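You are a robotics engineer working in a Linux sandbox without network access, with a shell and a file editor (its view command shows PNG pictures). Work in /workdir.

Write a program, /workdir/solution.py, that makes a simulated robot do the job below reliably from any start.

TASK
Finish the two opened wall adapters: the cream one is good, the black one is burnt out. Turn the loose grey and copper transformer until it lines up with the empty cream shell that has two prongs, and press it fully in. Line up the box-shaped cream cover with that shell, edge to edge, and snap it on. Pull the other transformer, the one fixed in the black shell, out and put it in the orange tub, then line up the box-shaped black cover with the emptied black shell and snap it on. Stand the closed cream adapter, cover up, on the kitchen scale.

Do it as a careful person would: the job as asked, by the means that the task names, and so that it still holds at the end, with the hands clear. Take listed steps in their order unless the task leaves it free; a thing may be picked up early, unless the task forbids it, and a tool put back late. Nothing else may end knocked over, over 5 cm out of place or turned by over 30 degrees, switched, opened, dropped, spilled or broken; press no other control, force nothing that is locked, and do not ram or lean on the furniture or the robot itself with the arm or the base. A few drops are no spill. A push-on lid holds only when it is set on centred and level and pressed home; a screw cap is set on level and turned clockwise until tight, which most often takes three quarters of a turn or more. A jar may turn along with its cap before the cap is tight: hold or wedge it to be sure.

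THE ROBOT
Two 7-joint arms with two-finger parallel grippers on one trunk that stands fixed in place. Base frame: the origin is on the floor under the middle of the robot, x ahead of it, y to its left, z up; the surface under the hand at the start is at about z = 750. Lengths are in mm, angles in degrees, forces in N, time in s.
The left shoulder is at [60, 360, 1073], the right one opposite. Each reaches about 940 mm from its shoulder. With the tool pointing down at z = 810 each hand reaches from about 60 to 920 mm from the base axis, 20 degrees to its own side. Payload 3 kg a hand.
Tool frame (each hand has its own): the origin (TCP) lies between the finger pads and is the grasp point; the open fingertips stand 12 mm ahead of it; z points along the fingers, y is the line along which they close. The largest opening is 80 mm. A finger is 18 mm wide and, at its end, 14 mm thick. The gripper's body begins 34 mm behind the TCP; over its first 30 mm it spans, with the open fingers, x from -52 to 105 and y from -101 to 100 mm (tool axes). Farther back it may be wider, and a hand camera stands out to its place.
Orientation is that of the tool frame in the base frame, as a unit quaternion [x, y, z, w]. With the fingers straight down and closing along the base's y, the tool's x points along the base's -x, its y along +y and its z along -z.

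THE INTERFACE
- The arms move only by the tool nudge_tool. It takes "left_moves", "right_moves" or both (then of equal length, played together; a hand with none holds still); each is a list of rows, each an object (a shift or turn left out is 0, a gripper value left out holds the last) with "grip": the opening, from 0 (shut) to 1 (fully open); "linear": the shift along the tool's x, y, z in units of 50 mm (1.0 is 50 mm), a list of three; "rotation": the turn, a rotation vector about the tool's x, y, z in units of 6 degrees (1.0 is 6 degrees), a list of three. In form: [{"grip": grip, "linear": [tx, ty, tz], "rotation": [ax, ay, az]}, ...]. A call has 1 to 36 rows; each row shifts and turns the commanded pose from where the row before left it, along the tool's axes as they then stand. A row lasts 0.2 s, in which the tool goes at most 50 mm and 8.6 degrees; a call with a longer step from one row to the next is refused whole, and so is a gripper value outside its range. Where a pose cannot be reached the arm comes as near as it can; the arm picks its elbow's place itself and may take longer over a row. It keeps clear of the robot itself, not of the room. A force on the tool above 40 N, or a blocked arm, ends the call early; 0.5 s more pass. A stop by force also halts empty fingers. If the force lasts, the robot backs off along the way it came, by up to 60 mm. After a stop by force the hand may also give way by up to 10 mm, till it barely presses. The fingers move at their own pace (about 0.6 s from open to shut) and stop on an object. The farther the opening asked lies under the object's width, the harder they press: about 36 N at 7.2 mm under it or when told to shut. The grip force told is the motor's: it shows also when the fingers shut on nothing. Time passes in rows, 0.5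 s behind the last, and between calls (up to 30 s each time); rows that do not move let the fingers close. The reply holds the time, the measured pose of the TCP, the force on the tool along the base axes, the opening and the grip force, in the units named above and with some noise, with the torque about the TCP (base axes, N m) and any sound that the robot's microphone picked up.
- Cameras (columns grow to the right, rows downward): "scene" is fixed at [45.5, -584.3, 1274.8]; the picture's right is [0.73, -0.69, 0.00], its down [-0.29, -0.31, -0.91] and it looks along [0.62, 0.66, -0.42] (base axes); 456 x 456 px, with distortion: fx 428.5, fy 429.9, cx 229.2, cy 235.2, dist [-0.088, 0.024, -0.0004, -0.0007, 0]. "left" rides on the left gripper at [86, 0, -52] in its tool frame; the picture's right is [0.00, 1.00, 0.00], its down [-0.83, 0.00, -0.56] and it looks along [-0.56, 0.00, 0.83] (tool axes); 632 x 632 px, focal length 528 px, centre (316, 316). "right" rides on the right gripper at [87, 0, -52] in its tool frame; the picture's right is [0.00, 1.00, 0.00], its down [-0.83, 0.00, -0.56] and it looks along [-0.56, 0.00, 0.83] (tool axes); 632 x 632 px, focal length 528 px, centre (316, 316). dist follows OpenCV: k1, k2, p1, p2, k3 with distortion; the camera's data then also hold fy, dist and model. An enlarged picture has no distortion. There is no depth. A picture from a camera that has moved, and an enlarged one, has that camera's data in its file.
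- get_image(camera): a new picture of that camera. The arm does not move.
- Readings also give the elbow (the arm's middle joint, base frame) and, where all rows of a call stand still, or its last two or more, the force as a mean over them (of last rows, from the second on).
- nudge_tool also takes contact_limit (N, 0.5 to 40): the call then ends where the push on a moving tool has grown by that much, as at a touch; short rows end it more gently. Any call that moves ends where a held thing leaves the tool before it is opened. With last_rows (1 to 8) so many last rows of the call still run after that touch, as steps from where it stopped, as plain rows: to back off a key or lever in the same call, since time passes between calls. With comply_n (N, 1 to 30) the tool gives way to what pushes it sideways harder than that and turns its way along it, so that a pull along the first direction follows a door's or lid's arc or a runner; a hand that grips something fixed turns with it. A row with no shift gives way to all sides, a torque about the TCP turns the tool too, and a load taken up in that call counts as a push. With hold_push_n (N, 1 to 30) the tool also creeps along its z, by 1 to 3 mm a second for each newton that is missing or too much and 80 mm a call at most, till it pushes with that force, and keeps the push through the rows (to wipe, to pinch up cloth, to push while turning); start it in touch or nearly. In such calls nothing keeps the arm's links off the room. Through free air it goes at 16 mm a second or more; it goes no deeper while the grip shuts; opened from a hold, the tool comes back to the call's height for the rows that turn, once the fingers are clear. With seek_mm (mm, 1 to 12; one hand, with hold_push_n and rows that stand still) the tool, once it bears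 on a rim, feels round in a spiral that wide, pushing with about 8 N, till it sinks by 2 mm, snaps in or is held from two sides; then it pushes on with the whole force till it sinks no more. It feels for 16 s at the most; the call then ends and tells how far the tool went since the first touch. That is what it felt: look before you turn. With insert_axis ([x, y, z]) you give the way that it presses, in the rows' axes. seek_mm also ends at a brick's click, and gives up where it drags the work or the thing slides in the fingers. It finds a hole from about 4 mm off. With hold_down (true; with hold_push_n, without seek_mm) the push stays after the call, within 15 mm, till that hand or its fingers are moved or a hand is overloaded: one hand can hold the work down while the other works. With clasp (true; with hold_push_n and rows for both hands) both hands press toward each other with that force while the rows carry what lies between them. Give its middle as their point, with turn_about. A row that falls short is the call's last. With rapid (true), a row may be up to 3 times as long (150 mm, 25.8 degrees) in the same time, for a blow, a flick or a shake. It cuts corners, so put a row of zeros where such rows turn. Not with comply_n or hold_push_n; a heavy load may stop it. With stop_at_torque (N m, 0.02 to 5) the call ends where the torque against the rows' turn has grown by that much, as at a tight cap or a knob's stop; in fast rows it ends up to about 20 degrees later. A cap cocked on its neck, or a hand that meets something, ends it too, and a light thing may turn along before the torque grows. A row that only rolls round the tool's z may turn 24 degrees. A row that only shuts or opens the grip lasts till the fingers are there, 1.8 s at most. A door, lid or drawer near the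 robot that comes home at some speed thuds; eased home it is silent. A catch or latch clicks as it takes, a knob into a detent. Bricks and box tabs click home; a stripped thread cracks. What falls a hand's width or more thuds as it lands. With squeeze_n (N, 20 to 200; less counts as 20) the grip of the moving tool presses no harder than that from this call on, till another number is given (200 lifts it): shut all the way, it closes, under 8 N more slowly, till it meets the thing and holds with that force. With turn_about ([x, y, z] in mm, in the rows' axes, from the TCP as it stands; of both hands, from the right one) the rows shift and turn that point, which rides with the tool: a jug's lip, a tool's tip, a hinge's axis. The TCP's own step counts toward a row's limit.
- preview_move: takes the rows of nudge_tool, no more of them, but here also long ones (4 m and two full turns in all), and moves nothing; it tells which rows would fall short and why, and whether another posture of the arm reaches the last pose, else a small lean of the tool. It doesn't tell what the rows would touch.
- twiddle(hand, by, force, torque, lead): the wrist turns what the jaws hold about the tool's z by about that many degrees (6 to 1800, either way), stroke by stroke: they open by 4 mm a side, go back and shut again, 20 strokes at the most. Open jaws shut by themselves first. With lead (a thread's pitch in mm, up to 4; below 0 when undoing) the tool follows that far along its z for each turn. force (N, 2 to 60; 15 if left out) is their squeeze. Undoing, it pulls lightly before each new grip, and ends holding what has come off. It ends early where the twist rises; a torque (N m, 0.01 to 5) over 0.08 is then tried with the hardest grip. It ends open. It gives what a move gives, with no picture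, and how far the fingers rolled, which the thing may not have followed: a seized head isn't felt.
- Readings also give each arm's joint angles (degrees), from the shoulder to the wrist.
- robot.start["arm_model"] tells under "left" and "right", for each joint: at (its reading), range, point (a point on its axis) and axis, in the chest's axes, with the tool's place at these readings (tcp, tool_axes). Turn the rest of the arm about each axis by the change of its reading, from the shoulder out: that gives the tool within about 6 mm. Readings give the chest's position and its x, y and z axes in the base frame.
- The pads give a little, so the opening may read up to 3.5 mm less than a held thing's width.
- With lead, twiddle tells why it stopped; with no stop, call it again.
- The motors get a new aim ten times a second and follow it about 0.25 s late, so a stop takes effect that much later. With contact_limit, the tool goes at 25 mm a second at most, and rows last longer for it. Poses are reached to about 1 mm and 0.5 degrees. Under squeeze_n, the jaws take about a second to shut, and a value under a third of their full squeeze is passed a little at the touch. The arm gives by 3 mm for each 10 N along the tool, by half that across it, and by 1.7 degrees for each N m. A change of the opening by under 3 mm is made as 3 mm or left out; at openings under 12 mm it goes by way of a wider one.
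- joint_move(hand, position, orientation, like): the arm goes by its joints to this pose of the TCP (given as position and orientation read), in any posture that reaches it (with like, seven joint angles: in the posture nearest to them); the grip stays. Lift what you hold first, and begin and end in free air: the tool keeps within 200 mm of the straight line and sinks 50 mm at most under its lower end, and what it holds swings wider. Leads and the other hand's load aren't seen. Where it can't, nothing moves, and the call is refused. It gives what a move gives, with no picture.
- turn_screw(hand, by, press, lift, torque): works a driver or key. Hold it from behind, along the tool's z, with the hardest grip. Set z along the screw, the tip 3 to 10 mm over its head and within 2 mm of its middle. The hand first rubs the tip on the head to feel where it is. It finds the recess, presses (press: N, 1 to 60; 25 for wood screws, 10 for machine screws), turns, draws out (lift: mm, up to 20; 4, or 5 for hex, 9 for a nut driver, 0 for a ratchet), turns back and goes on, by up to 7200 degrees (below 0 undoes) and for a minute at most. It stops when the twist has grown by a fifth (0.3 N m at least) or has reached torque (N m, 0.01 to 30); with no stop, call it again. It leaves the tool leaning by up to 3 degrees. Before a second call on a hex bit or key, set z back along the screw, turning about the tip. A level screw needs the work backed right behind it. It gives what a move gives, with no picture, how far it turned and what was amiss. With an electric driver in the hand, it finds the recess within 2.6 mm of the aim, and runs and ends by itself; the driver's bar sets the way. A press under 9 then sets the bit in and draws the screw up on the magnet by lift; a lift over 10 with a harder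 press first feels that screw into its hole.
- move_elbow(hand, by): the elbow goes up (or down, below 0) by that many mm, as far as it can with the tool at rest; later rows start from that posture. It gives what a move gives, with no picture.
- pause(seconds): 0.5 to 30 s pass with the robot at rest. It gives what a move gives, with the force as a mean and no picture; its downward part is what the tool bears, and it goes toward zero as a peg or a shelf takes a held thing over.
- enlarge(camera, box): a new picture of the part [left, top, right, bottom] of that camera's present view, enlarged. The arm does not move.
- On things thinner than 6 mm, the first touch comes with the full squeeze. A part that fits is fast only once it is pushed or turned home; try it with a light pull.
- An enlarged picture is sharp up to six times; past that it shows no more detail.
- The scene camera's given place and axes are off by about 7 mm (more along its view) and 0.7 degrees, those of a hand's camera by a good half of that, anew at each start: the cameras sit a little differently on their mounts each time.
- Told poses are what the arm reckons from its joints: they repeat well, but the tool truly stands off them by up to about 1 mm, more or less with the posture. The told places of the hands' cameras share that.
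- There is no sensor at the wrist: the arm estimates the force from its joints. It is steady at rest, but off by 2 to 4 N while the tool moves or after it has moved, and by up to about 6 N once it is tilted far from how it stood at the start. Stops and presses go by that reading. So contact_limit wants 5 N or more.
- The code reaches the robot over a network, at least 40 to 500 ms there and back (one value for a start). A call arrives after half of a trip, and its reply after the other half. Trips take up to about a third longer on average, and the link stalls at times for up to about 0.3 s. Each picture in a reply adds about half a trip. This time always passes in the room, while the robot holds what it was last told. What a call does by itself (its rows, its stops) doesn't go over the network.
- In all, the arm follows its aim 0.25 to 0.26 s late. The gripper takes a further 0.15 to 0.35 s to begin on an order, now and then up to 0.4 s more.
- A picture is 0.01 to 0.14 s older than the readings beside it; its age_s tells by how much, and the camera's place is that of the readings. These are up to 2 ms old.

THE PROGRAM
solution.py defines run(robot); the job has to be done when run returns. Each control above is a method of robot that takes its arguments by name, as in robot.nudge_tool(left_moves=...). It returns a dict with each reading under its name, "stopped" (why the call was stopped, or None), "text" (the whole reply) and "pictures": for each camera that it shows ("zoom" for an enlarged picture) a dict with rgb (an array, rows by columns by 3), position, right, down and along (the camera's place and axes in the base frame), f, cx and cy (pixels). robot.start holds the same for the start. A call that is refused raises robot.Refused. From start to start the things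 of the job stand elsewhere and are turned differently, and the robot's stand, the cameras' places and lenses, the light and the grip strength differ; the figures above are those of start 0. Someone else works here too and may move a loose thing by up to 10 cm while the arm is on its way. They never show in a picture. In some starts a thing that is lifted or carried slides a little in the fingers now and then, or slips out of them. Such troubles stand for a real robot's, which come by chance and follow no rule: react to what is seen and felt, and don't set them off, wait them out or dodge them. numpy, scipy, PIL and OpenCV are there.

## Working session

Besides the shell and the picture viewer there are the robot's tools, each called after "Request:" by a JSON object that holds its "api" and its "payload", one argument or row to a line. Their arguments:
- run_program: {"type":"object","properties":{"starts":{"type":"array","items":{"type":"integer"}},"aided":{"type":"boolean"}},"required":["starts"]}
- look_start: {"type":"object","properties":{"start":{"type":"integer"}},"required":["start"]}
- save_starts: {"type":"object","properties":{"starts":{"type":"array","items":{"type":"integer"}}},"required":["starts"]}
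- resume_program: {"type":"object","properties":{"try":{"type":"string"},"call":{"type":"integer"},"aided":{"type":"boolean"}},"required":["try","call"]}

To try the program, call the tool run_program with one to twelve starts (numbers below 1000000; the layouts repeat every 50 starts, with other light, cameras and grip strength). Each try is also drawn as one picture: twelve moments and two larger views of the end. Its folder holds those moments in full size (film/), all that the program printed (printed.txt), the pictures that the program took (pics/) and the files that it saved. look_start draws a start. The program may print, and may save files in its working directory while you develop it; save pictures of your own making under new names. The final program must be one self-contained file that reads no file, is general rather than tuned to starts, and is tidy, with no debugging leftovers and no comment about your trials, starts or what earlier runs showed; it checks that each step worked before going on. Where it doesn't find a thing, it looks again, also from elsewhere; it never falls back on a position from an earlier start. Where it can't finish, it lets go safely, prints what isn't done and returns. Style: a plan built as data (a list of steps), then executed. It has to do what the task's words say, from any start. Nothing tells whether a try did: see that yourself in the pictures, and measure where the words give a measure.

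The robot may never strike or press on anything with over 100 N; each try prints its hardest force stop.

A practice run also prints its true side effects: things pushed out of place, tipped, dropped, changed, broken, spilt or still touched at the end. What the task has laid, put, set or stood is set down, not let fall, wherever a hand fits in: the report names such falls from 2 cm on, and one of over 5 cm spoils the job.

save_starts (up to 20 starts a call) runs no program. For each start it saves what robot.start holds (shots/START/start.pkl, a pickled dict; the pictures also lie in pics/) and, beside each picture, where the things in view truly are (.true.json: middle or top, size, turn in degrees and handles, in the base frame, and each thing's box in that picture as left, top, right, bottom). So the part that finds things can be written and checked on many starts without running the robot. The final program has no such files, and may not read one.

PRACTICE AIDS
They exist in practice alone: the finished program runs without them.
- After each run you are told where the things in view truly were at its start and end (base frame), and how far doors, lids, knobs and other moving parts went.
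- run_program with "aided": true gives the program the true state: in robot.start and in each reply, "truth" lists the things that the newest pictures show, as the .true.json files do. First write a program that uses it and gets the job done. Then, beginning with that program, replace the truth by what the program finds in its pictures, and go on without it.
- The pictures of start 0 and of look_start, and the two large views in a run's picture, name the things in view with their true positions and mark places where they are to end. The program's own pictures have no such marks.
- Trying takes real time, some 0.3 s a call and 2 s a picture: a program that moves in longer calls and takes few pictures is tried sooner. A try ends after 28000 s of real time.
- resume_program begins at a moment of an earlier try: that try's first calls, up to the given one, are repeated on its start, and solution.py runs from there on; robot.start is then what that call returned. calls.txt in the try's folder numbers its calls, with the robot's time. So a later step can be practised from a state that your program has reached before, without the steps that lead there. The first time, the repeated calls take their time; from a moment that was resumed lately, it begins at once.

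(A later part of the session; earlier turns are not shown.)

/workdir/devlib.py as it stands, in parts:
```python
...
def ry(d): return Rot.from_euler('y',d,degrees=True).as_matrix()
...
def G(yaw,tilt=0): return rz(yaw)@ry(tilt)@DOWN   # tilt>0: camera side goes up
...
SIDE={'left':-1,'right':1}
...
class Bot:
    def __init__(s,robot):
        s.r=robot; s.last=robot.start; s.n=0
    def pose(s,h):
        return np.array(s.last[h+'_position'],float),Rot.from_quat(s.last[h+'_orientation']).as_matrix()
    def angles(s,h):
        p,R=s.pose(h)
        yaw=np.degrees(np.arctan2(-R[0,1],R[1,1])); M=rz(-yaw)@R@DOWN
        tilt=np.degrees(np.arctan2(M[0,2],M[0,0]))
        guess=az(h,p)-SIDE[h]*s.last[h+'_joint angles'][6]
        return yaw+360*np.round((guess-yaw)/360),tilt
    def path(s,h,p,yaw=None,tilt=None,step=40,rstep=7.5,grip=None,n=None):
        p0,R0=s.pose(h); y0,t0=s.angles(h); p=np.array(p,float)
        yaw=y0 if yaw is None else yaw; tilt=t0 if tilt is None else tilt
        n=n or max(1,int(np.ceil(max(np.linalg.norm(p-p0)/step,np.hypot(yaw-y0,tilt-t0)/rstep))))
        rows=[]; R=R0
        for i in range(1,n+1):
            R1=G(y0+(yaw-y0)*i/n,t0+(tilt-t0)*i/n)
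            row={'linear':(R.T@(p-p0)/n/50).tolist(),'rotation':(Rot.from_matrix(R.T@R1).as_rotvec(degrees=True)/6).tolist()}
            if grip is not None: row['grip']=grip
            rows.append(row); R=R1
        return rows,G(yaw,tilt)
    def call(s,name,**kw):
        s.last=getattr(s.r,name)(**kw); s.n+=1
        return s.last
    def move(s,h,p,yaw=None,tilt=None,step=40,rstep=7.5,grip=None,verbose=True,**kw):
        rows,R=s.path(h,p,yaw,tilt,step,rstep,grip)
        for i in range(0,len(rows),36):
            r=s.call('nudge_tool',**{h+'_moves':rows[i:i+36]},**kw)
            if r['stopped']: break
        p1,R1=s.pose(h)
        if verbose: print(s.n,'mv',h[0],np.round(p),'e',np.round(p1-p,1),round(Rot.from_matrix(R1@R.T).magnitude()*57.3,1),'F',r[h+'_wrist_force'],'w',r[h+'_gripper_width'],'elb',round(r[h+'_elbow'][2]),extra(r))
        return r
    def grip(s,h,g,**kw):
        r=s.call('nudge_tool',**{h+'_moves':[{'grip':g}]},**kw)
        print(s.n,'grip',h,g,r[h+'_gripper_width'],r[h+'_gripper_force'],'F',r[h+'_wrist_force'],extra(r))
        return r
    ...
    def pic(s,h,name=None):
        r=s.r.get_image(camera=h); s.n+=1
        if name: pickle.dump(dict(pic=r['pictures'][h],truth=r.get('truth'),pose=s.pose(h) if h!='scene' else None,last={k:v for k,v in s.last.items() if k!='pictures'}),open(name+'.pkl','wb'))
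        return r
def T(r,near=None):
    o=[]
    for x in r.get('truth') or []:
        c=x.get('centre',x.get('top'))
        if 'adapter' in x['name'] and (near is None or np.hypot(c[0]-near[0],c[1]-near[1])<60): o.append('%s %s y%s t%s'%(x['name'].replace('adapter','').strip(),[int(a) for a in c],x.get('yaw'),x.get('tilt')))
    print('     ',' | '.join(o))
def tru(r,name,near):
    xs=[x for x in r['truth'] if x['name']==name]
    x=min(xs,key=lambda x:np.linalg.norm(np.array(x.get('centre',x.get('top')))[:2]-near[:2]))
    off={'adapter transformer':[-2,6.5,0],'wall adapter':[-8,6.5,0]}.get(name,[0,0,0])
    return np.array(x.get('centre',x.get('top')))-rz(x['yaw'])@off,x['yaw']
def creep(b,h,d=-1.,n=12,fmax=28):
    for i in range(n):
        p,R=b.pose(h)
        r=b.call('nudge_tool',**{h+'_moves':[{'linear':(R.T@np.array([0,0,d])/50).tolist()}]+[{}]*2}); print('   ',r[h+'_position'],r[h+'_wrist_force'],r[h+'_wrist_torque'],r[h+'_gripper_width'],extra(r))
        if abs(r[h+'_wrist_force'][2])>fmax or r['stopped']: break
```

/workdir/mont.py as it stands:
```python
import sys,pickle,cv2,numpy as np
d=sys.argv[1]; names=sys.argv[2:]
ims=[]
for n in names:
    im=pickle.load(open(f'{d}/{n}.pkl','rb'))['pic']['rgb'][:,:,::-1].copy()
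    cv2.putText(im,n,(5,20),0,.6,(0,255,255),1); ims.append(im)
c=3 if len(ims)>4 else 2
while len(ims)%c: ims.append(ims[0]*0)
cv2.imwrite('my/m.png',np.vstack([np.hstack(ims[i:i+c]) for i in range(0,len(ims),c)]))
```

```bash
cd /workdir; cat runs/006_start0/printed.txt | cut -c1-200
```

```text
1 mv r [ 560. -196.  830.] e [ 0.4  0.3 -0.1] 0.2 F [1.1, 0.3, -0.8] w 68.0 elb 1339 
3 mv r [ 560. -196.  830.] e [-0.2 -0.8 -0.2] 0.3 F [1.8, 1.3, -0.6] w 68.0 elb 1340 
5 mv r [ 560. -196.  783.] e [-0.3  0.   0.9] 0.3 F [0.8, 2.4, 0.5] w 68.0 elb 1316 
6 grip right 0 45.9 35.5 F [0.1, 1.4, -0.5] 
      transformer [555, -201, 769] y115.0 t0
8 mv r [ 560. -196.  830.] e [-0.5  0.   0.1] 0.1 F [1.4, 0.5, -2.2] w 45.9 elb 1340 
9 mv r [477. -69. 830.] e [0.7 0.4 0.3] 0.3 F [0.2, 2.3, -1.9] w 45.9 elb 1335 
      transformer [484, -66, 815] y-89.0 t0 | cream  shell [477, -69, 753] y-89.0 tNone | wall [483, -61, 761] y-89.0 t0
11 mv r [477. -69. 810.] e [-0.3  0.7 -0.9] 0.3 F [0.5, 0.2, -2.4] w 45.9 elb 1324 
12 mv r [477. -69. 780.] e [ 0.4 -0.8  7.7] 0.3 F [0.1, 1.8, -2.8] w 45.9 elb 1312 ["stopped in row 14 (right hand): the force on the tool changed by as much as was asked; the commanded pose now lies 
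      transformer [484, -67, 773] y-89.0 t0 | cream  shell [478, -68, 753] y-89.0 tNone | wall [484, -60, 761] y-89.0 t0
    [477.5, -69.7, 787.6] [-0.1, 1.9, -0.7] [-0.32, 0.02, -0.03] 45.8 
    [477.5, -69.6, 787.6] [-0.9, 1.4, 3.0] [-0.32, -0.03, -0.04] 45.8 
    [477.4, -69.7, 787.4] [-1.0, 1.4, 5.5] [-0.39, 0.06, -0.03] 45.8 
    [477.6, -69.6, 787.4] [-0.7, 0.6, 7.4] [-0.34, 0.28, -0.05] 45.8 
    [477.7, -69.6, 787.2] [-2.7, -0.1, 10.9] [-0.48, 0.15, -0.01] 45.8 
    [478.2, -68.7, 787.4] [-2.5, -1.3, 16.5] [-0.28, 0.08, -0.02] 45.8 
    [478.6, -67.7, 787.1] [0.0, 0.5, 16.5] [-0.22, 0.02, -0.01] 45.8 
    [478.7, -67.5, 787.0] [-0.4, 0.3, 19.0] [-0.21, 0.01, 0.0] 45.8 
    [478.8, -67.4, 786.9] [-0.4, 0.5, 20.6] [-0.19, 0.08, 0.07] 45.8 ['heard: snap']
    [478.8, -67.4, 786.8] [-0.9, 2.9, 18.4] [-0.89, -0.08, 0.13] 45.9 
    [478.8, -67.4, 786.5] [-2.5, -0.7, 22.1] [-0.42, -0.05, 0.04] 45.9 
    [479.0, -67.2, 786.3] [-3.3, -1.5, 25.3] [-0.36, -0.04, 0.03] 45.8 
      transformer [485, -65, 773] y-89.0 t0 | cream  shell [479, -66, 753] y-89.0 tNone | wall [485, -58, 761] y-89.0 t0
27 mv r [477. -69. 800.] e [ -1.8  -1.9 -11.6] 0.5 F [0.9, 0.8, -3.2] w 45.8 elb 1313 
      transformer [481, -69, 775] y-89.0 t1 | cream  shell [475, -70, 755] y-89.0 tNone | wall [481, -62, 763] y-89.0 t1
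29 mv r [477. -69. 780.] e [-0.7  0.   6.4] 0.4 F [-1.0, -0.2, -3.2] w 45.8 elb 1311 ["stopped in row 5 (right hand): the force on the tool changed by as much as was asked; the commanded pose now lies
30 grip right 0.85 67.8 0.1 F [-0.7, -0.3, -0.6] 
31 mv r [477. -69. 860.] e [ 0.1 -0.4 -1.1] 0.3 F [0.4, 1.2, -1.3] w 67.8 elb 1350 
      transformer [482, -67, 773] y-89.0 t0 | cream  shell [476, -68, 753] y-89.0 tNone | wall [482, -60, 761] y-89.0 t0
33 mv r [ 620 -370  830] e [ 0.1 -0.6  0.7] 0.6 F [-0.5, 0.3, -0.7] w 79.8 elb 1326 
35 mv r [ 620. -370.  830.] e [ 0.   0.  -0.6] 0.6 F [0.0, 0.1, -1.4] w 79.8 elb 1326 
37 mv r [ 620. -370.  772.] e [-0.2  0.5  0. ] 0.2 F [-0.8, 0.2, -0.6] w 79.8 elb 1295 
38 grip right 0 59.2 36.0 F [-0.6, 0.3, -0.5] 
      cover [620, -370, 765] y-90.0 t0
40 mv r [ 620. -370.  850.] e [0.1 0.6 0.2] 0.2 F [-0.2, 0.3, -1.2] w 59.2 elb 1335 
41 mv r [476. -68. 850.] e [ 0.  -0.7 -0.2] 0.4 F [-0.4, 0.7, -0.9] w 59.2 elb 1355 
      transformer [482, -67, 773] y-89.0 t0 | cream  shell [476, -68, 753] y-89.0 tNone | wall [482, -60, 761] y-89.0 t0 | cover [476, -68, 843] y-89.0 t1
43 mv r [476. -68. 817.] e [0.9 0.6 0.8] 0.1 F [-0.3, 0.3, -1.5] w 59.2 elb 1340 
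      transformer [482, -67, 773] y-89.0 t0 | cream  shell [476, -68, 753] y-89.0 tNone | wall [482, -60, 761] y-89.0 t0 | cover [477, -67, 811] y-89.0 t0
45 mv r [476. -68. 780.] e [ 0.3 -0.4 15.2] 0.2 F [0.0, 0.0, 0.0] w 59.2 elb 1328 ["stopped in row 13 (right hand): the force on the tool changed by as much as was asked; the commanded pose now lies o
      transformer [483, -67, 773] y-89.0 t0 | cream  shell [476, -68, 753] y-89.0 tNone | wall [483, -60, 761] y-89.0 t0 | cover [477, -68, 788] y-89.0 t0
    [476.4, -68.3, 795.2] [-0.5, -0.2, 2.7] [-0.19, 0.12, 0.04] 59.2 
    [476.4, -68.3, 795.1] [-1.2, -0.5, 5.0] [-0.19, 0.13, 0.04] 59.2 
    [476.5, -68.2, 795.1] [-2.0, -1.0, 7.5] [-0.21, 0.15, 0.04] 59.2 
    [476.5, -68.1, 795.1] [-2.6, -1.6, 9.8] [-0.21, 0.17, 0.03] 59.2 
    [476.6, -68.1, 795.0] [-3.4, -2.1, 12.3] [-0.22, 0.18, 0.03] 59.2 
    [476.7, -68.0, 795.0] [-4.2, -2.8, 14.7] [-0.24, 0.19, 0.04] 59.2 
    [476.8, -67.9, 794.9] [-5.0, -3.3, 17.2] [-0.23, 0.21, 0.03] 59.2 
    [477.1, -67.8, 794.8] [-5.6, -3.9, 19.5] [-0.24, 0.22, 0.02] 59.2 
    [476.6, -68.0, 794.0] [-6.0, -4.0, 20.8] [-0.29, 0.24, 0.03] 59.2 ['heard: snap']
    [476.7, -67.9, 794.0] [-6.5, -4.5, 23.1] [-0.3, 0.26, 0.04] 59.2 
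    [476.8, -67.8, 794.0] [-7.2, -4.9, 25.5] [-0.32, 0.28, 0.04] 59.2 
    [477.0, -67.7, 794.0] [-8.0, -5.6, 28.0] [-0.33, 0.29, 0.04] 59.2 
      transformer [484, -66, 773] y-89.0 t0 | cream  shell [477, -68, 753] y-89.0 tNone | wall [483, -60, 761] y-89.0 t0 | cover [477, -68, 787] y-89.0 t0
60 mv r [476. -68. 815.] e [ -0.7  -0.3 -11.8] 0.2 F [1.5, 0.8, -2.8] w 59.2 elb 1333 
      transformer [482, -67, 782] y-89.0 t0 | cream  shell [475, -68, 762] y-89.0 tNone | wall [482, -60, 770] y-89.0 t0 | cover [475, -68, 796] y-89.0 t0
62 mv r [476. -68. 780.] e [-0.3 -0.3 14.1] 0.1 F [-0.2, 0.3, -2.8] w 59.2 elb 1328 ["stopped in row 8 (right hand): the force on the tool changed by as much as was asked; the commanded pose now lies 
63 grip right 1 80.0 0.1 F [0.1, 0.4, -0.2] 
64 mv r [476. -68. 860.] e [-0.4  0.2 -0.5] 0.2 F [-1.1, -0.4, 0.3] w 80.0 elb 1359 
      transformer [483, -67, 773] y-90.0 t0 | cream  shell [476, -68, 753] y-90.0 tNone | wall [482, -60, 761] y-90.0 t0 | cover [476, -68, 787] y-89.0 t0
66 mv l [600 150 950] e [-0.6  0.2  0. ] 0.1 F [-2.1, 0.4, -0.2] w 80.0 elb 1360 
67 mv r [ 600 -220  930] e [ 1.  -0.6  0.4] 0.4 F [0.1, 1.5, -0.4] w 80.0 elb 1363 
68 mv r [ 600 -200  900] e [ 0.2  0.8 -0.6] 0.1 F [2.2, 1.9, -2.2] w 80.0 elb 1331 
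70 mv l [600 150 950] e [ 0.3  0.  -0.2] 0.3 F [-0.3, -0.2, 0.1] w 80.0 elb 1360 
```

```bash
cd /workdir; python3 mont.py runs/006_start0 over cover cover2 cdone grip1 grip2
```

```text
(no output)
```

View /workdir/my/m.png

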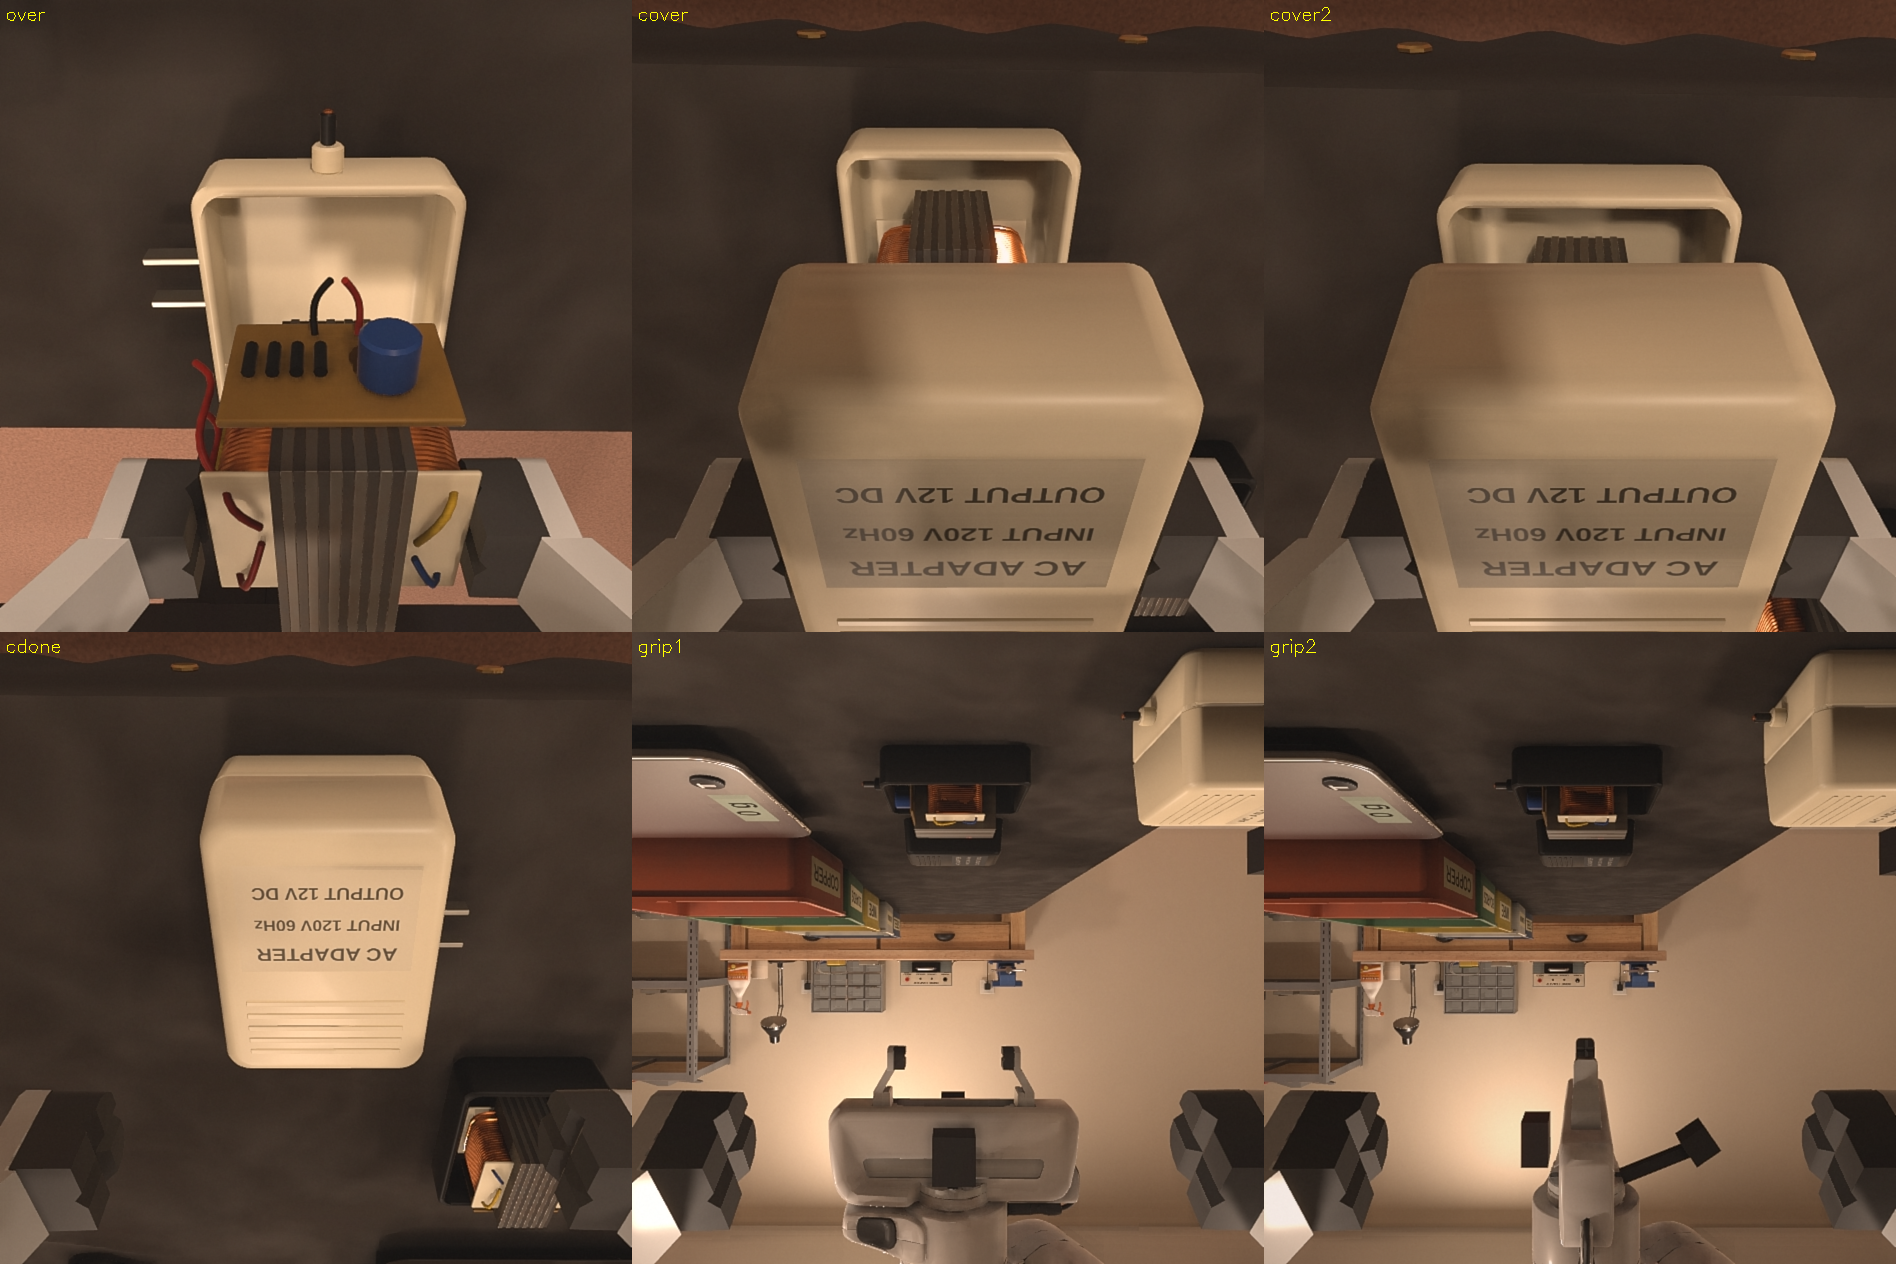

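```bash
cd /workdir; cat > vis.py <<'E'
import pickle,cv2,numpy as np
from devlib import *
def load(p): return pickle.load(open(p,'rb'))
def proj(pic,P):
    d=P-pic['position']; z=d@pic['along']
    return np.stack([pic['cx']+pic['f']*(d@pic['right'])/z,pic['cy']+pic['f']*(d@pic['down'])/z],-1)
def ortho(pic,o,ex,ey,rx_,ry_,s=6,grid=10,gain=1.):
    xs=np.arange(rx_[0],rx_[1],1/s); ys=np.arange(ry_[0],ry_[1],1/s)
    P=np.array(o,float)+xs[None,:,None]*np.array(ex,float)+ys[:,None,None]*np.array(ey,float)
    uv=proj(pic,P).astype(np.float32)
    im=cv2.remap(pic['rgb'][:,:,::-1].copy(),uv[...,0]-.5,uv[...,1]-.5,cv2.INTER_CUBIC)
    im=np.clip(im*gain,0,255).astype(np.uint8)
    ov=im.copy()
    for x in range(int(np.ceil(rx_[0]/grid))*grid,rx_[1],grid):
        u=int((x-rx_[0])*s); cv2.line(ov,(u,0),(u,im.shape[0]),(0,255,0),1); cv2.putText(im,str(x),(u+1,10),0,.33,(0,255,255),1); cv2.putText(ov,str(x),(u+1,10),0,.33,(0,255,255),1)
    for y in range(int(np.ceil(ry_[0]/grid))*grid,ry_[1],grid):
        v=int((y-ry_[0])*s); cv2.line(ov,(0,v),(im.shape[1],v),(0,255,0),1); cv2.putText(im,str(y),(0,v+10),0,.33,(0,255,255),1); cv2.putText(ov,str(y),(0,v+10),0,.33,(0,255,255),1)
    return cv2.addWeighted(im,.75,ov,.25,0)
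E
python3 - <<'E'
from vis import *
a=load('runs/006_start0/grip2.pkl'); p=a['last']['left_position']
i1=ortho(a['pic'],p,[-1,0,0],[0,0,-1],(-80,130),(-220,30),s=3.2,grid=20)
a=load('runs/006_start0/grip1.pkl'); p=a['last']['left_position']
i2=ortho(a['pic'],p,[1,0,0],[0,0,-1],(-130,130),(-220,30),s=3.2,grid=20)
cv2.imwrite('my/m.png',np.hstack([i1,i2]))
E
```

```text
(no output)
```

View /workdir/my/m.png

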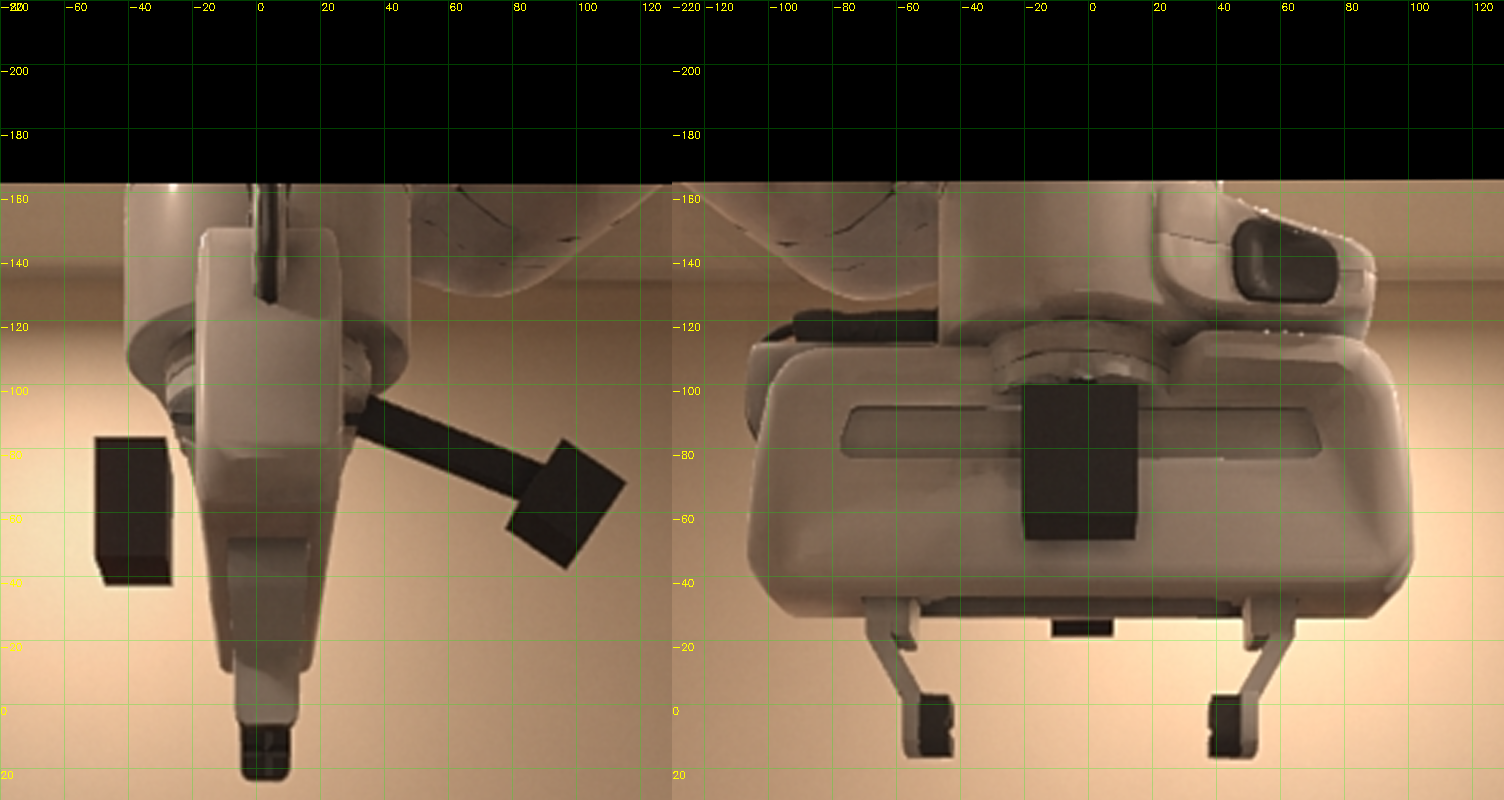

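```bash
cd /workdir; cat > geo.py <<'E'
from devlib import *
import itertools
def hand_boxes(w):
    B=[((0,0,-47),(19,101,13),0),((0,0,-76),(27,101,16),0),((0,0,-100),(31,90,8),0),((0,0,-180),(44,44,72),0),((-41,0,-65),(11,16,20),0),((94,0,-65),(13,12,15),-34),((57,0,-80),(32,6,6),-21)]
    for s in(-1,1):
        B+=[((0,s*(w/2+7),3),(9,7,9),0),((0,s*(w/2+17),-14),(10,7,9),0),((0,s*(w/2+20),-28),(10,8,7),0)]
    return [(np.array(c,float),np.array(h,float),ry(a)) for c,h,a in B]
def world(B,p,R): return [(p+R@c,h,R@Q) for c,h,Q in B]
def pts(B):
    o=[]
    for c,h,Q in B:
        g=[np.linspace(-a,a,max(2,int(2*a/5)+1)) for a in h]
        P=np.stack(np.meshgrid(*g),-1).reshape(-1,3); P=P[(np.abs(np.abs(P)-h)<1e-6).sum(1)>=2]
        o.append(c+P@Q.T)
    return np.vstack(o)
def sdf(P,B):
    d=1e9
    for c,h,Q in B:
        q=np.abs((P-c)@Q)-h
        d=min(d,(np.linalg.norm(np.maximum(q,0),axis=1)+np.minimum(q.max(1),0)).min())
    return d
def clear(A,B): return min(sdf(pts(A),B),sdf(pts(B),A))
if __name__=='__main__':
  # holder on -x side, puller on +x side
  for name,hy,ht,py,pt in [('Hup Pdown',180,[45,50,53],180,[-25,-30,-35,-40]),('Hdown Pdown',0,[-25,-30],180,[-25,-30,-35,-40]),('Hdown Pup',0,[-15,-20,-25,-30],0,[40,45,50,55,60])]:
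    for a,b in itertools.product(ht,pt):
        H=world(hand_boxes(60),np.array([0,0,17.]),G(hy,a))
        o=[]
        for off in (15,20,25,30,35,40,45):
            P=world(hand_boxes(46),np.array([off,0,36.]),G(py,b)); o.append(round(clear(H,P)))
        print(name,a,b,o,'low',round(pts(H[:7])[:,2].min()),round(pts(P[:7])[:,2].min()))
E
python3 geo.py
```

```text
Hup Pdown 45 -25 [-11, -11, -7, -9, -9, -8, -10] low 12 36
Hup Pdown 45 -30 [-10, -8, -9, -5, -10, -8, -4] low 12 27
Hup Pdown 45 -35 [-9, -6, -7, -10, -6, -2, 2] low 12 18
Hup Pdown 45 -40 [-6, -10, -8, -5, -1, 3, 7] low 12 9
Hup Pdown 50 -25 [-8, -10, -9, -8, -10, -5, 0] low 6 36
Hup Pdown 50 -30 [-10, -6, -10, -8, -3, 1, 5] low 6 27
Hup Pdown 50 -35 [-8, -10, -6, -2, 2, 7, 11] low 6 18
Hup Pdown 50 -40 [-7, -4, 0, 4, 8, 12, 16] low 6 9
Hup Pdown 53 -25 [-11, -8, -9, -9, -4, 0, 5] low 3 36
Hup Pdown 53 -30 [-7, -10, -7, -2, 2, 6, 11] low 3 27
Hup Pdown 53 -35 [-9, -5, -1, 4, 8, 12, 16] low 3 18
Hup Pdown 53 -40 [-2, 1, 5, 9, 13, 17, 21] low 3 9
Hdown Pdown -25 -25 [-11, -11, -6, -6, -11, -7, -2] low 17 36
Hdown Pdown -25 -30 [-11, -6, -8, -10, -5, -1, 4] low 17 27
Hdown Pdown -25 -35 [-6, -9, -8, -4, 1, 5, 10] low 17 18
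Hdown Pdown -25 -40 [-8, -7, -3, 2, 7, 11, 16] low 17 9
Hdown Pdown -30 -25 [-10, -6, -8, -9, -5, -1, 4] low 8 36
Hdown Pdown -30 -30 [-6, -10, -8, -4, 1, 5, 9] low 8 27
Hdown Pdown -30 -35 [-10, -6, -2, 2, 7, 11, 15] low 8 18
Hdown Pdown -30 -40 [-5, -1, 4, 8, 12, 17, 21] low 8 9
Hdown Pup -15 40 [-32, -29, -26, -22, -18, -14, -10] low 36 37
Hdown Pup -15 45 [-26, -22, -19, -15, -12, -7, -5] low 36 31
Hdown Pup -15 50 [-19, -16, -12, -9, -5, 0, 5] low 36 25
Hdown Pup -15 55 [-13, -10, -5, -1, 4, 9, 14] low 36 19
Hdown Pup -15 60 [-6, -1, 4, 9, 14, 18, 23] low 36 13
Hdown Pup -20 40 [-24, -21, -16, -14, -9, -7, -2] low 27 37
Hdown Pup -20 45 [-18, -14, -11, -6, -4, 0, 5] low 27 31
Hdown Pup -20 50 [-11, -9, -4, 0, 5, 10, 14] low 27 25
Hdown Pup -20 55 [-5, 0, 5, 9, 14, 19, 24] low 27 19
Hdown Pup -20 60 [1, 4, 7, 12, 16, 21, 26] low 27 13
Hdown Pup -25 40 [-17, -12, -9, -6, -1, 1, 6] low 17 37
Hdown Pup -25 45 [-10, -7, -4, 1, 5, 10, 15] low 17 31
Hdown Pup -25 50 [-4, 1, 5, 10, 15, 19, 24] low 17 25
Hdown Pup -25 55 [1, 4, 8, 12, 17, 21, 26] low 17 19
Hdown Pup -25 60 [1, 5, 8, 13, 17, 22, 26] low 17 13
Hdown Pup -30 40 [-9, -5, -2, 1, 6, 11, 16] low 8 37
Hdown Pup -30 45 [-3, 2, 6, 10, 15, 19, 21] low 8 31
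Hdown Pup -30 50 [2, 5, 8, 12, 17, 21, 26] low 8 25
Hdown Pup -30 55 [2, 5, 9, 13, 17, 22, 26] low 8 19
Hdown Pup -30 60 [1, 6, 10, 14, 18, 22, 27] low 8 13
```

```bash
cd /workdir; python3 - <<'E'
s=open('devlib.py').read()
s=s.replace("""        s.r=robot; s.last=robot.start; s.n=0
""","""        s.r=robot; s.last=robot.start; s.n=0
        s.cmd={h:s.pose(h) for h in SIDE}
""")
s=s.replace("p0,R0=s.pose(h); y0,t0=s.angles(h); p=np.array(p,float)","p0,R0=s.cmd[h]; y0,t0=s.angles(h); p=np.array(p,float)")
s=s.replace("""        p1,R1=s.pose(h)
        if verbose""","""        p1,R1=s.pose(h)
        s.cmd[h]=(p1,R1) if r['stopped'] or 'out of reach' in r['text'] else (np.array(p,float),R)
        if verbose""")
s=s.replace("""        p,R=b.pose(h)
        r=b.call('nudge_tool',**{h+'_moves':[{'linear':(R.T@np.array([0,0,d])/50).tolist()}]+[{}]*2}); print(""","""        p,R=b.cmd[h]; b.cmd[h]=(p+[0,0,d],R)
        r=b.call('nudge_tool',**{h+'_moves':[{'linear':(R.T@np.array([0,0,d])/50).tolist()}]+[{}]*2}); print(""")
open('devlib.py','w').write(s)
E
cat > solution.py <<'E'
import sys; sys.path.insert(0,'/workdir')
from devlib import *
def run(robot):
    b=Bot(robot)
    c=min([x for x in robot.start['truth'] if x['name']=='adapter transformer'],key=lambda x:-x['centre'][2])
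    c,_=tru(robot.start,'adapter transformer',np.array(c['centre'])); c[2]=750; c[0]-=1
    H=c+[-33,0,17]; P=c+[10,0,36]
    b.move('left',P+[60,150,150],-180,-30,grip=.8)
    b.move('right',H+[-30,0,70],0,-29,grip=1)
    b.move('right',H,0,-29,contact_limit=8)
    b.grip('right',0)
    b.move('left',P+[35,0,60])
    b.move('left',P,-180,-30,contact_limit=8)
    b.grip('left',0)
    T(b.pic('left','g'),c); b.pic('right','g2'); b.pic('scene','sc')
    for i in range(12):
        creep(b,'left',2.5,1,99); print('      R',b.last['right_position'],b.last['right_wrist_force'],b.last['right_wrist_torque'])
        T(b.pic('left'),c)
        if b.last['stopped']: break
E
```

```text
(no output)
```

Request:
{"api": "run_program", "payload": {
  "starts": [0],
  "aided": true
}}

```text
start 0: the program ran to its end; ended at 38 s after 34 calls; force stops 0; side effects: black adapter is still touched; black adapter core is still touched; picture: runs/007_start0/film.png
truly, at the start (base frame, mm): adapter transformer middle [555.0, -201.0, 769.0], turned 115.0 degrees; cream adapter shell top [477.0, -69.0, 753.0], turned -89.0 degrees; wall adapter middle [483.0, -61.0, 761.0], turned -89.0 degrees; adapter transformer middle [608.0, 23.0, 772.0], turned -90.0 degrees; copper tub middle [830.0, 260.0, 782.0], turned -88.0 degrees; wall adapter middle [607.0, 28.0, 761.0], turned -90.0 degrees; kitchen scale pan top [838.0, 50.0, 768.0], turned -90.0 degrees; adapter cover middle [620.0, -370.0, 765.0], turned -90.0 degrees; adapter cover middle [600.0, 170.0, 765.0], turned -90.0 degrees; bundled power cord middle [768.0, -153.0, 763.0], turned -90.0 degrees; gold cable connector middle [873.0, -372.0, 756.0], turned -167.0 degrees; kitchen scale tare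 button middle [734.0, -5.0, 769.0], slid to -0.0 (shut 0.0, open 2.0); antenna cable end middle [910.0, -355.0, 761.0]
truly, at the end (base frame, mm): adapter transformer middle [555.0, -201.0, 769.0], turned 115.0 degrees; cream adapter shell top [477.0, -69.0, 753.0], turned -89.0 degrees; wall adapter middle [483.0, -61.0, 761.0], turned -89.0 degrees; adapter transformer middle [609.0, 24.0, 800.0], turned -92.0 degrees; copper tub middle [830.0, 260.0, 782.0], turned -88.0 degrees; wall adapter middle [606.0, 28.0, 762.0], turned -90.0 degrees; kitchen scale pan top [838.0, 50.0, 768.0], turned -90.0 degrees; kitchen scale tare button middle [734.0, -5.0, 769.0], slid to -0.0 (shut 0.0, open 2.0); kitchen scale middle [820.0, 50.0, 759.0], turned -90.0 degrees; bundled power cord middle [768.0, -153.0, 763.0], turned -90.0 degrees; power lead middle [864.0, -101.0, 767.0]; cord strain relief middle [919.0, -97.0, 818.0], turned -81.0 degrees; inner power wire middle [956.0, -100.0, 820.0]; adapter cover middle [620.0, -370.0, 765.0], turned -90.0 degrees; disc loader frame middle [1029.0, 117.0, 765.0], turned 47.0 degrees; slim hard drive middle [1044.0, 121.0, 788.0], turned 47.0 degrees
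truly, parts that move: kitchen scale tare button slides from 0 (shut) to 2 (open) mm: -0 at the start, -0 to -0 on the way, -0 at the end
] 46.0 
      R [567.2, 20.5, 768.0] [-4.1, -1.1, 1.4] [-0.07, -0.16, 0.11]
      transformer [607, 24, 773] y-91.0 t0 | wall [606, 29, 762] y-91.0 t0
    [610.2, 21.4, 789.2] [-1.3, -0.4, -7.7] [0.12, -0.62, -0.15] 46.0 
      R [567.5, 20.6, 770.2] [-3.7, -1.8, 5.5] [-0.04, -0.17, 0.15]
      transformer [607, 24, 775] y-91.0 t0 | wall [606, 29, 764] y-91.0 t0
    [610.6, 21.6, 790.6] [-1.1, 0.1, -9.7] [0.2, -0.63, -0.19] 46.0 
      R [567.9, 20.6, 771.5] [-3.9, -2.1, 8.1] [-0.07, -0.26, 0.11]
      transformer [608, 24, 777] y-91.0 t1 | wall [607, 29, 765] y-91.0 t1
    [610.7, 21.7, 792.9] [-1.7, 0.5, -12.2] [0.2, -0.72, -0.24] 46.0 
      R [568.2, 20.9, 772.8] [-3.8, -3.0, 10.4] [0.0, -0.34, 0.1]
      transformer [608, 24, 779] y-91.0 t1 | wall [607, 29, 767] y-91.0 t1
    [610.9, 20.4, 800.1] [-5.8, -1.7, 2.0] [-0.06, -0.59, -0.13] 44.2 ['heard: pop']
      R [568.0, 20.0, 767.5] [2.5, -1.1, 1.7] [-0.15, 0.44, 0.29]
      transformer [609, 23, 783] y-92.0 t2 | wall [607, 28, 761] y-90.0 t0
    [610.4, 21.4, 800.5] [-5.3, -1.9, -1.4] [-0.03, -0.52, -0.06] 44.2 
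      R [567.5, 20.5, 767.6] [0.6, 0.0, 0.8] [-0.15, 0.18, 0.18]
      transformer [608, 24, 783] y-92.0 t2 | wall [606, 29, 762] y-90.0 t1
    [610.5, 21.2, 802.9] [-3.5, -0.5, -3.6] [0.17, -0.45, -0.12] 44.2 
      R [567.3, 20.3, 767.6] [-1.4, -1.0, 0.6] [-0.09, 0.08, 0.09]
      transformer [608, 24, 786] y-92.0 t1 | wall [606, 28, 762] y-90.0 t1
    [610.8, 21.3, 805.6] [-3.5, 0.3, -3.7] [0.07, -0.37, -0.13] 44.2 
      R [567.4, 20.3, 767.6] [-1.3, -1.2, 0.6] [-0.1, 0.08, 0.1]
      transformer [609, 24, 789] y-92.0 t2 | wall [606, 28, 762] y-90.0 t1
    [610.6, 21.2, 808.6] [-3.6, -0.5, -2.5] [0.11, -0.47, -0.15] 44.2 
      R [567.4, 20.4, 767.6] [-1.4, -1.1, 0.6] [-0.09, 0.07, 0.09]
      transformer [609, 24, 792] y-92.0 t2 | wall [606, 28, 762] y-90.0 t1
    [610.8, 21.2, 811.7] [-3.1, -0.8, -3.1] [0.13, -0.38, -0.17] 44.2 
      R [567.4, 20.3, 767.7] [-1.3, -1.1, 0.4] [-0.09, 0.06, 0.09]
      transformer [609, 24, 795] y-92.0 t2 | wall [606, 28, 762] y-90.0 t1
    [610.6, 21.4, 813.9] [-2.8, -1.1, -3.8] [0.14, -0.31, -0.21] 44.2 
      R [567.4, 20.3, 767.7] [-1.4, -1.2, 0.5] [-0.09, 0.07, 0.08]
      transformer [609, 24, 797] y-92.0 t2 | wall [606, 28, 762] y-90.0 t1
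    [611.1, 21.1, 816.9] [-2.8, -1.3, -3.9] [0.21, -0.33, -0.2] 44.2 
      R [567.4, 20.4, 767.6] [-1.3, -1.1, 0.3] [-0.09, 0.07, 0.09]
      transformer [609, 24, 800] y-92.0 t2 | wall [606, 28, 762] y-90.0 t1
```

```bash
cd /workdir; head -32 runs/007_start0/printed.txt | cut -c1-200
```

```text
1 mv l [670. 171. 936.] e [ 0.  -0.1  0.4] 0.3 F [-2.5, 1.1, 1.1] w 64.0 elb 1240 
2 mv r [538.  21. 837.] e [ 0.8 -0.5  0.1] 0.2 F [-0.5, -1.1, 0.1] w 80.0 elb 1313 
3 mv r [568.  21. 767.] e [ 0.3 -0.6  0.3] 0.2 F [-2.7, -1.7, -0.5] w 80.0 elb 1258 
4 grip right 0 61.6 35.9 F [-2.7, -1.5, -0.6] 
5 mv l [646.  21. 846.] e [ 0.3  0.3 -0.2] 0.2 F [-0.9, 0.6, -1.4] w 64.0 elb 1166 
6 mv l [610.  21. 786.] e [ 0.   0.3 -0.2] 0.3 F [-2.1, -1.7, 3.7] w 64.0 elb 1177 
7 grip left 0 46.0 35.7 F [-0.3, 0.8, 0.3] ['stopped in row 1 (left hand): the held thing left the tool; the commanded pose is now the measured one']
      transformer [607, 23, 772] y-90.0 t0 | wall [606, 28, 761] y-90.0 t0
    [610.1, 21.3, 787.1] [-0.7, -0.4, -4.0] [0.1, -0.55, -0.13] 46.0 
      R [567.2, 20.5, 768.0] [-4.1, -1.1, 1.4] [-0.07, -0.16, 0.11]
      transformer [607, 24, 773] y-91.0 t0 | wall [606, 29, 762] y-91.0 t0
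    [610.2, 21.4, 789.2] [-1.3, -0.4, -7.7] [0.12, -0.62, -0.15] 46.0 
      R [567.5, 20.6, 770.2] [-3.7, -1.8, 5.5] [-0.04, -0.17, 0.15]
      transformer [607, 24, 775] y-91.0 t0 | wall [606, 29, 764] y-91.0 t0
    [610.6, 21.6, 790.6] [-1.1, 0.1, -9.7] [0.2, -0.63, -0.19] 46.0 
      R [567.9, 20.6, 771.5] [-3.9, -2.1, 8.1] [-0.07, -0.26, 0.11]
      transformer [608, 24, 777] y-91.0 t1 | wall [607, 29, 765] y-91.0 t1
    [610.7, 21.7, 792.9] [-1.7, 0.5, -12.2] [0.2, -0.72, -0.24] 46.0 
      R [568.2, 20.9, 772.8] [-3.8, -3.0, 10.4] [0.0, -0.34, 0.1]
      transformer [608, 24, 779] y-91.0 t1 | wall [607, 29, 767] y-91.0 t1
    [610.9, 20.4, 800.1] [-5.8, -1.7, 2.0] [-0.06, -0.59, -0.13] 44.2 ['heard: pop']
      R [568.0, 20.0, 767.5] [2.5, -1.1, 1.7] [-0.15, 0.44, 0.29]
      transformer [609, 23, 783] y-92.0 t2 | wall [607, 28, 761] y-90.0 t0
    [610.4, 21.4, 800.5] [-5.3, -1.9, -1.4] [-0.03, -0.52, -0.06] 44.2 
      R [567.5, 20.5, 767.6] [0.6, 0.0, 0.8] [-0.15, 0.18, 0.18]
      transformer [608, 24, 783] y-92.0 t2 | wall [606, 29, 762] y-90.0 t1
    [610.5, 21.2, 802.9] [-3.5, -0.5, -3.6] [0.17, -0.45, -0.12] 44.2 
      R [567.3, 20.3, 767.6] [-1.4, -1.0, 0.6] [-0.09, 0.08, 0.09]
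      transformer [608, 24, 786] y-92.0 t1 | wall [606, 28, 762] y-90.0 t1
    [610.8, 21.3, 805.6] [-3.5, 0.3, -3.7] [0.07, -0.37, -0.13] 44.2 
      R [567.4, 20.3, 767.6] [-1.3, -1.2, 0.6] [-0.1, 0.08, 0.1]
      transformer [609, 24, 789] y-92.0 t2 | wall [606, 28, 762] y-90.0 t1
```

```bash
cd /workdir; cat > solution.py <<'E'
import sys; sys.path.insert(0,'/workdir')
from devlib import *
def run(robot):
    b=Bot(robot)
    c=min([x for x in robot.start['truth'] if x['name']=='adapter transformer'],key=lambda x:-x['centre'][2])
    c,_=tru(robot.start,'adapter transformer',np.array(c['centre'])); c[2]=750; c[0]-=1
    H=c+[-33,0,17]; P=c+[10,0,36]
    b.move('left',P+[60,150,150],-180,-30,grip=.8)
    b.move('right',H+[-30,0,70],0,-29,grip=1)
    b.move('right',H,0,-29,contact_limit=8)
    b.grip('right',0)
    b.move('left',P+[35,0,60])
    b.move('left',P,-180,-30,contact_limit=8)
    b.grip('left',0)
    T(b.pic('left','g'),c)
    for i in range(12):
        b.cmd['right']=(b.cmd['right'][0],b.cmd['right'][1])
        b.move('right',b.cmd['right'][0]+[0,0,-1.2],verbose=False)
        creep(b,'left',1.3,1,99)
        if 'pop' in b.last['text']: break
        print('R',b.last['right_position'],b.last['right_wrist_force'])
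    T(b.pic('left'),c)
E
```

```text
(no output)
```

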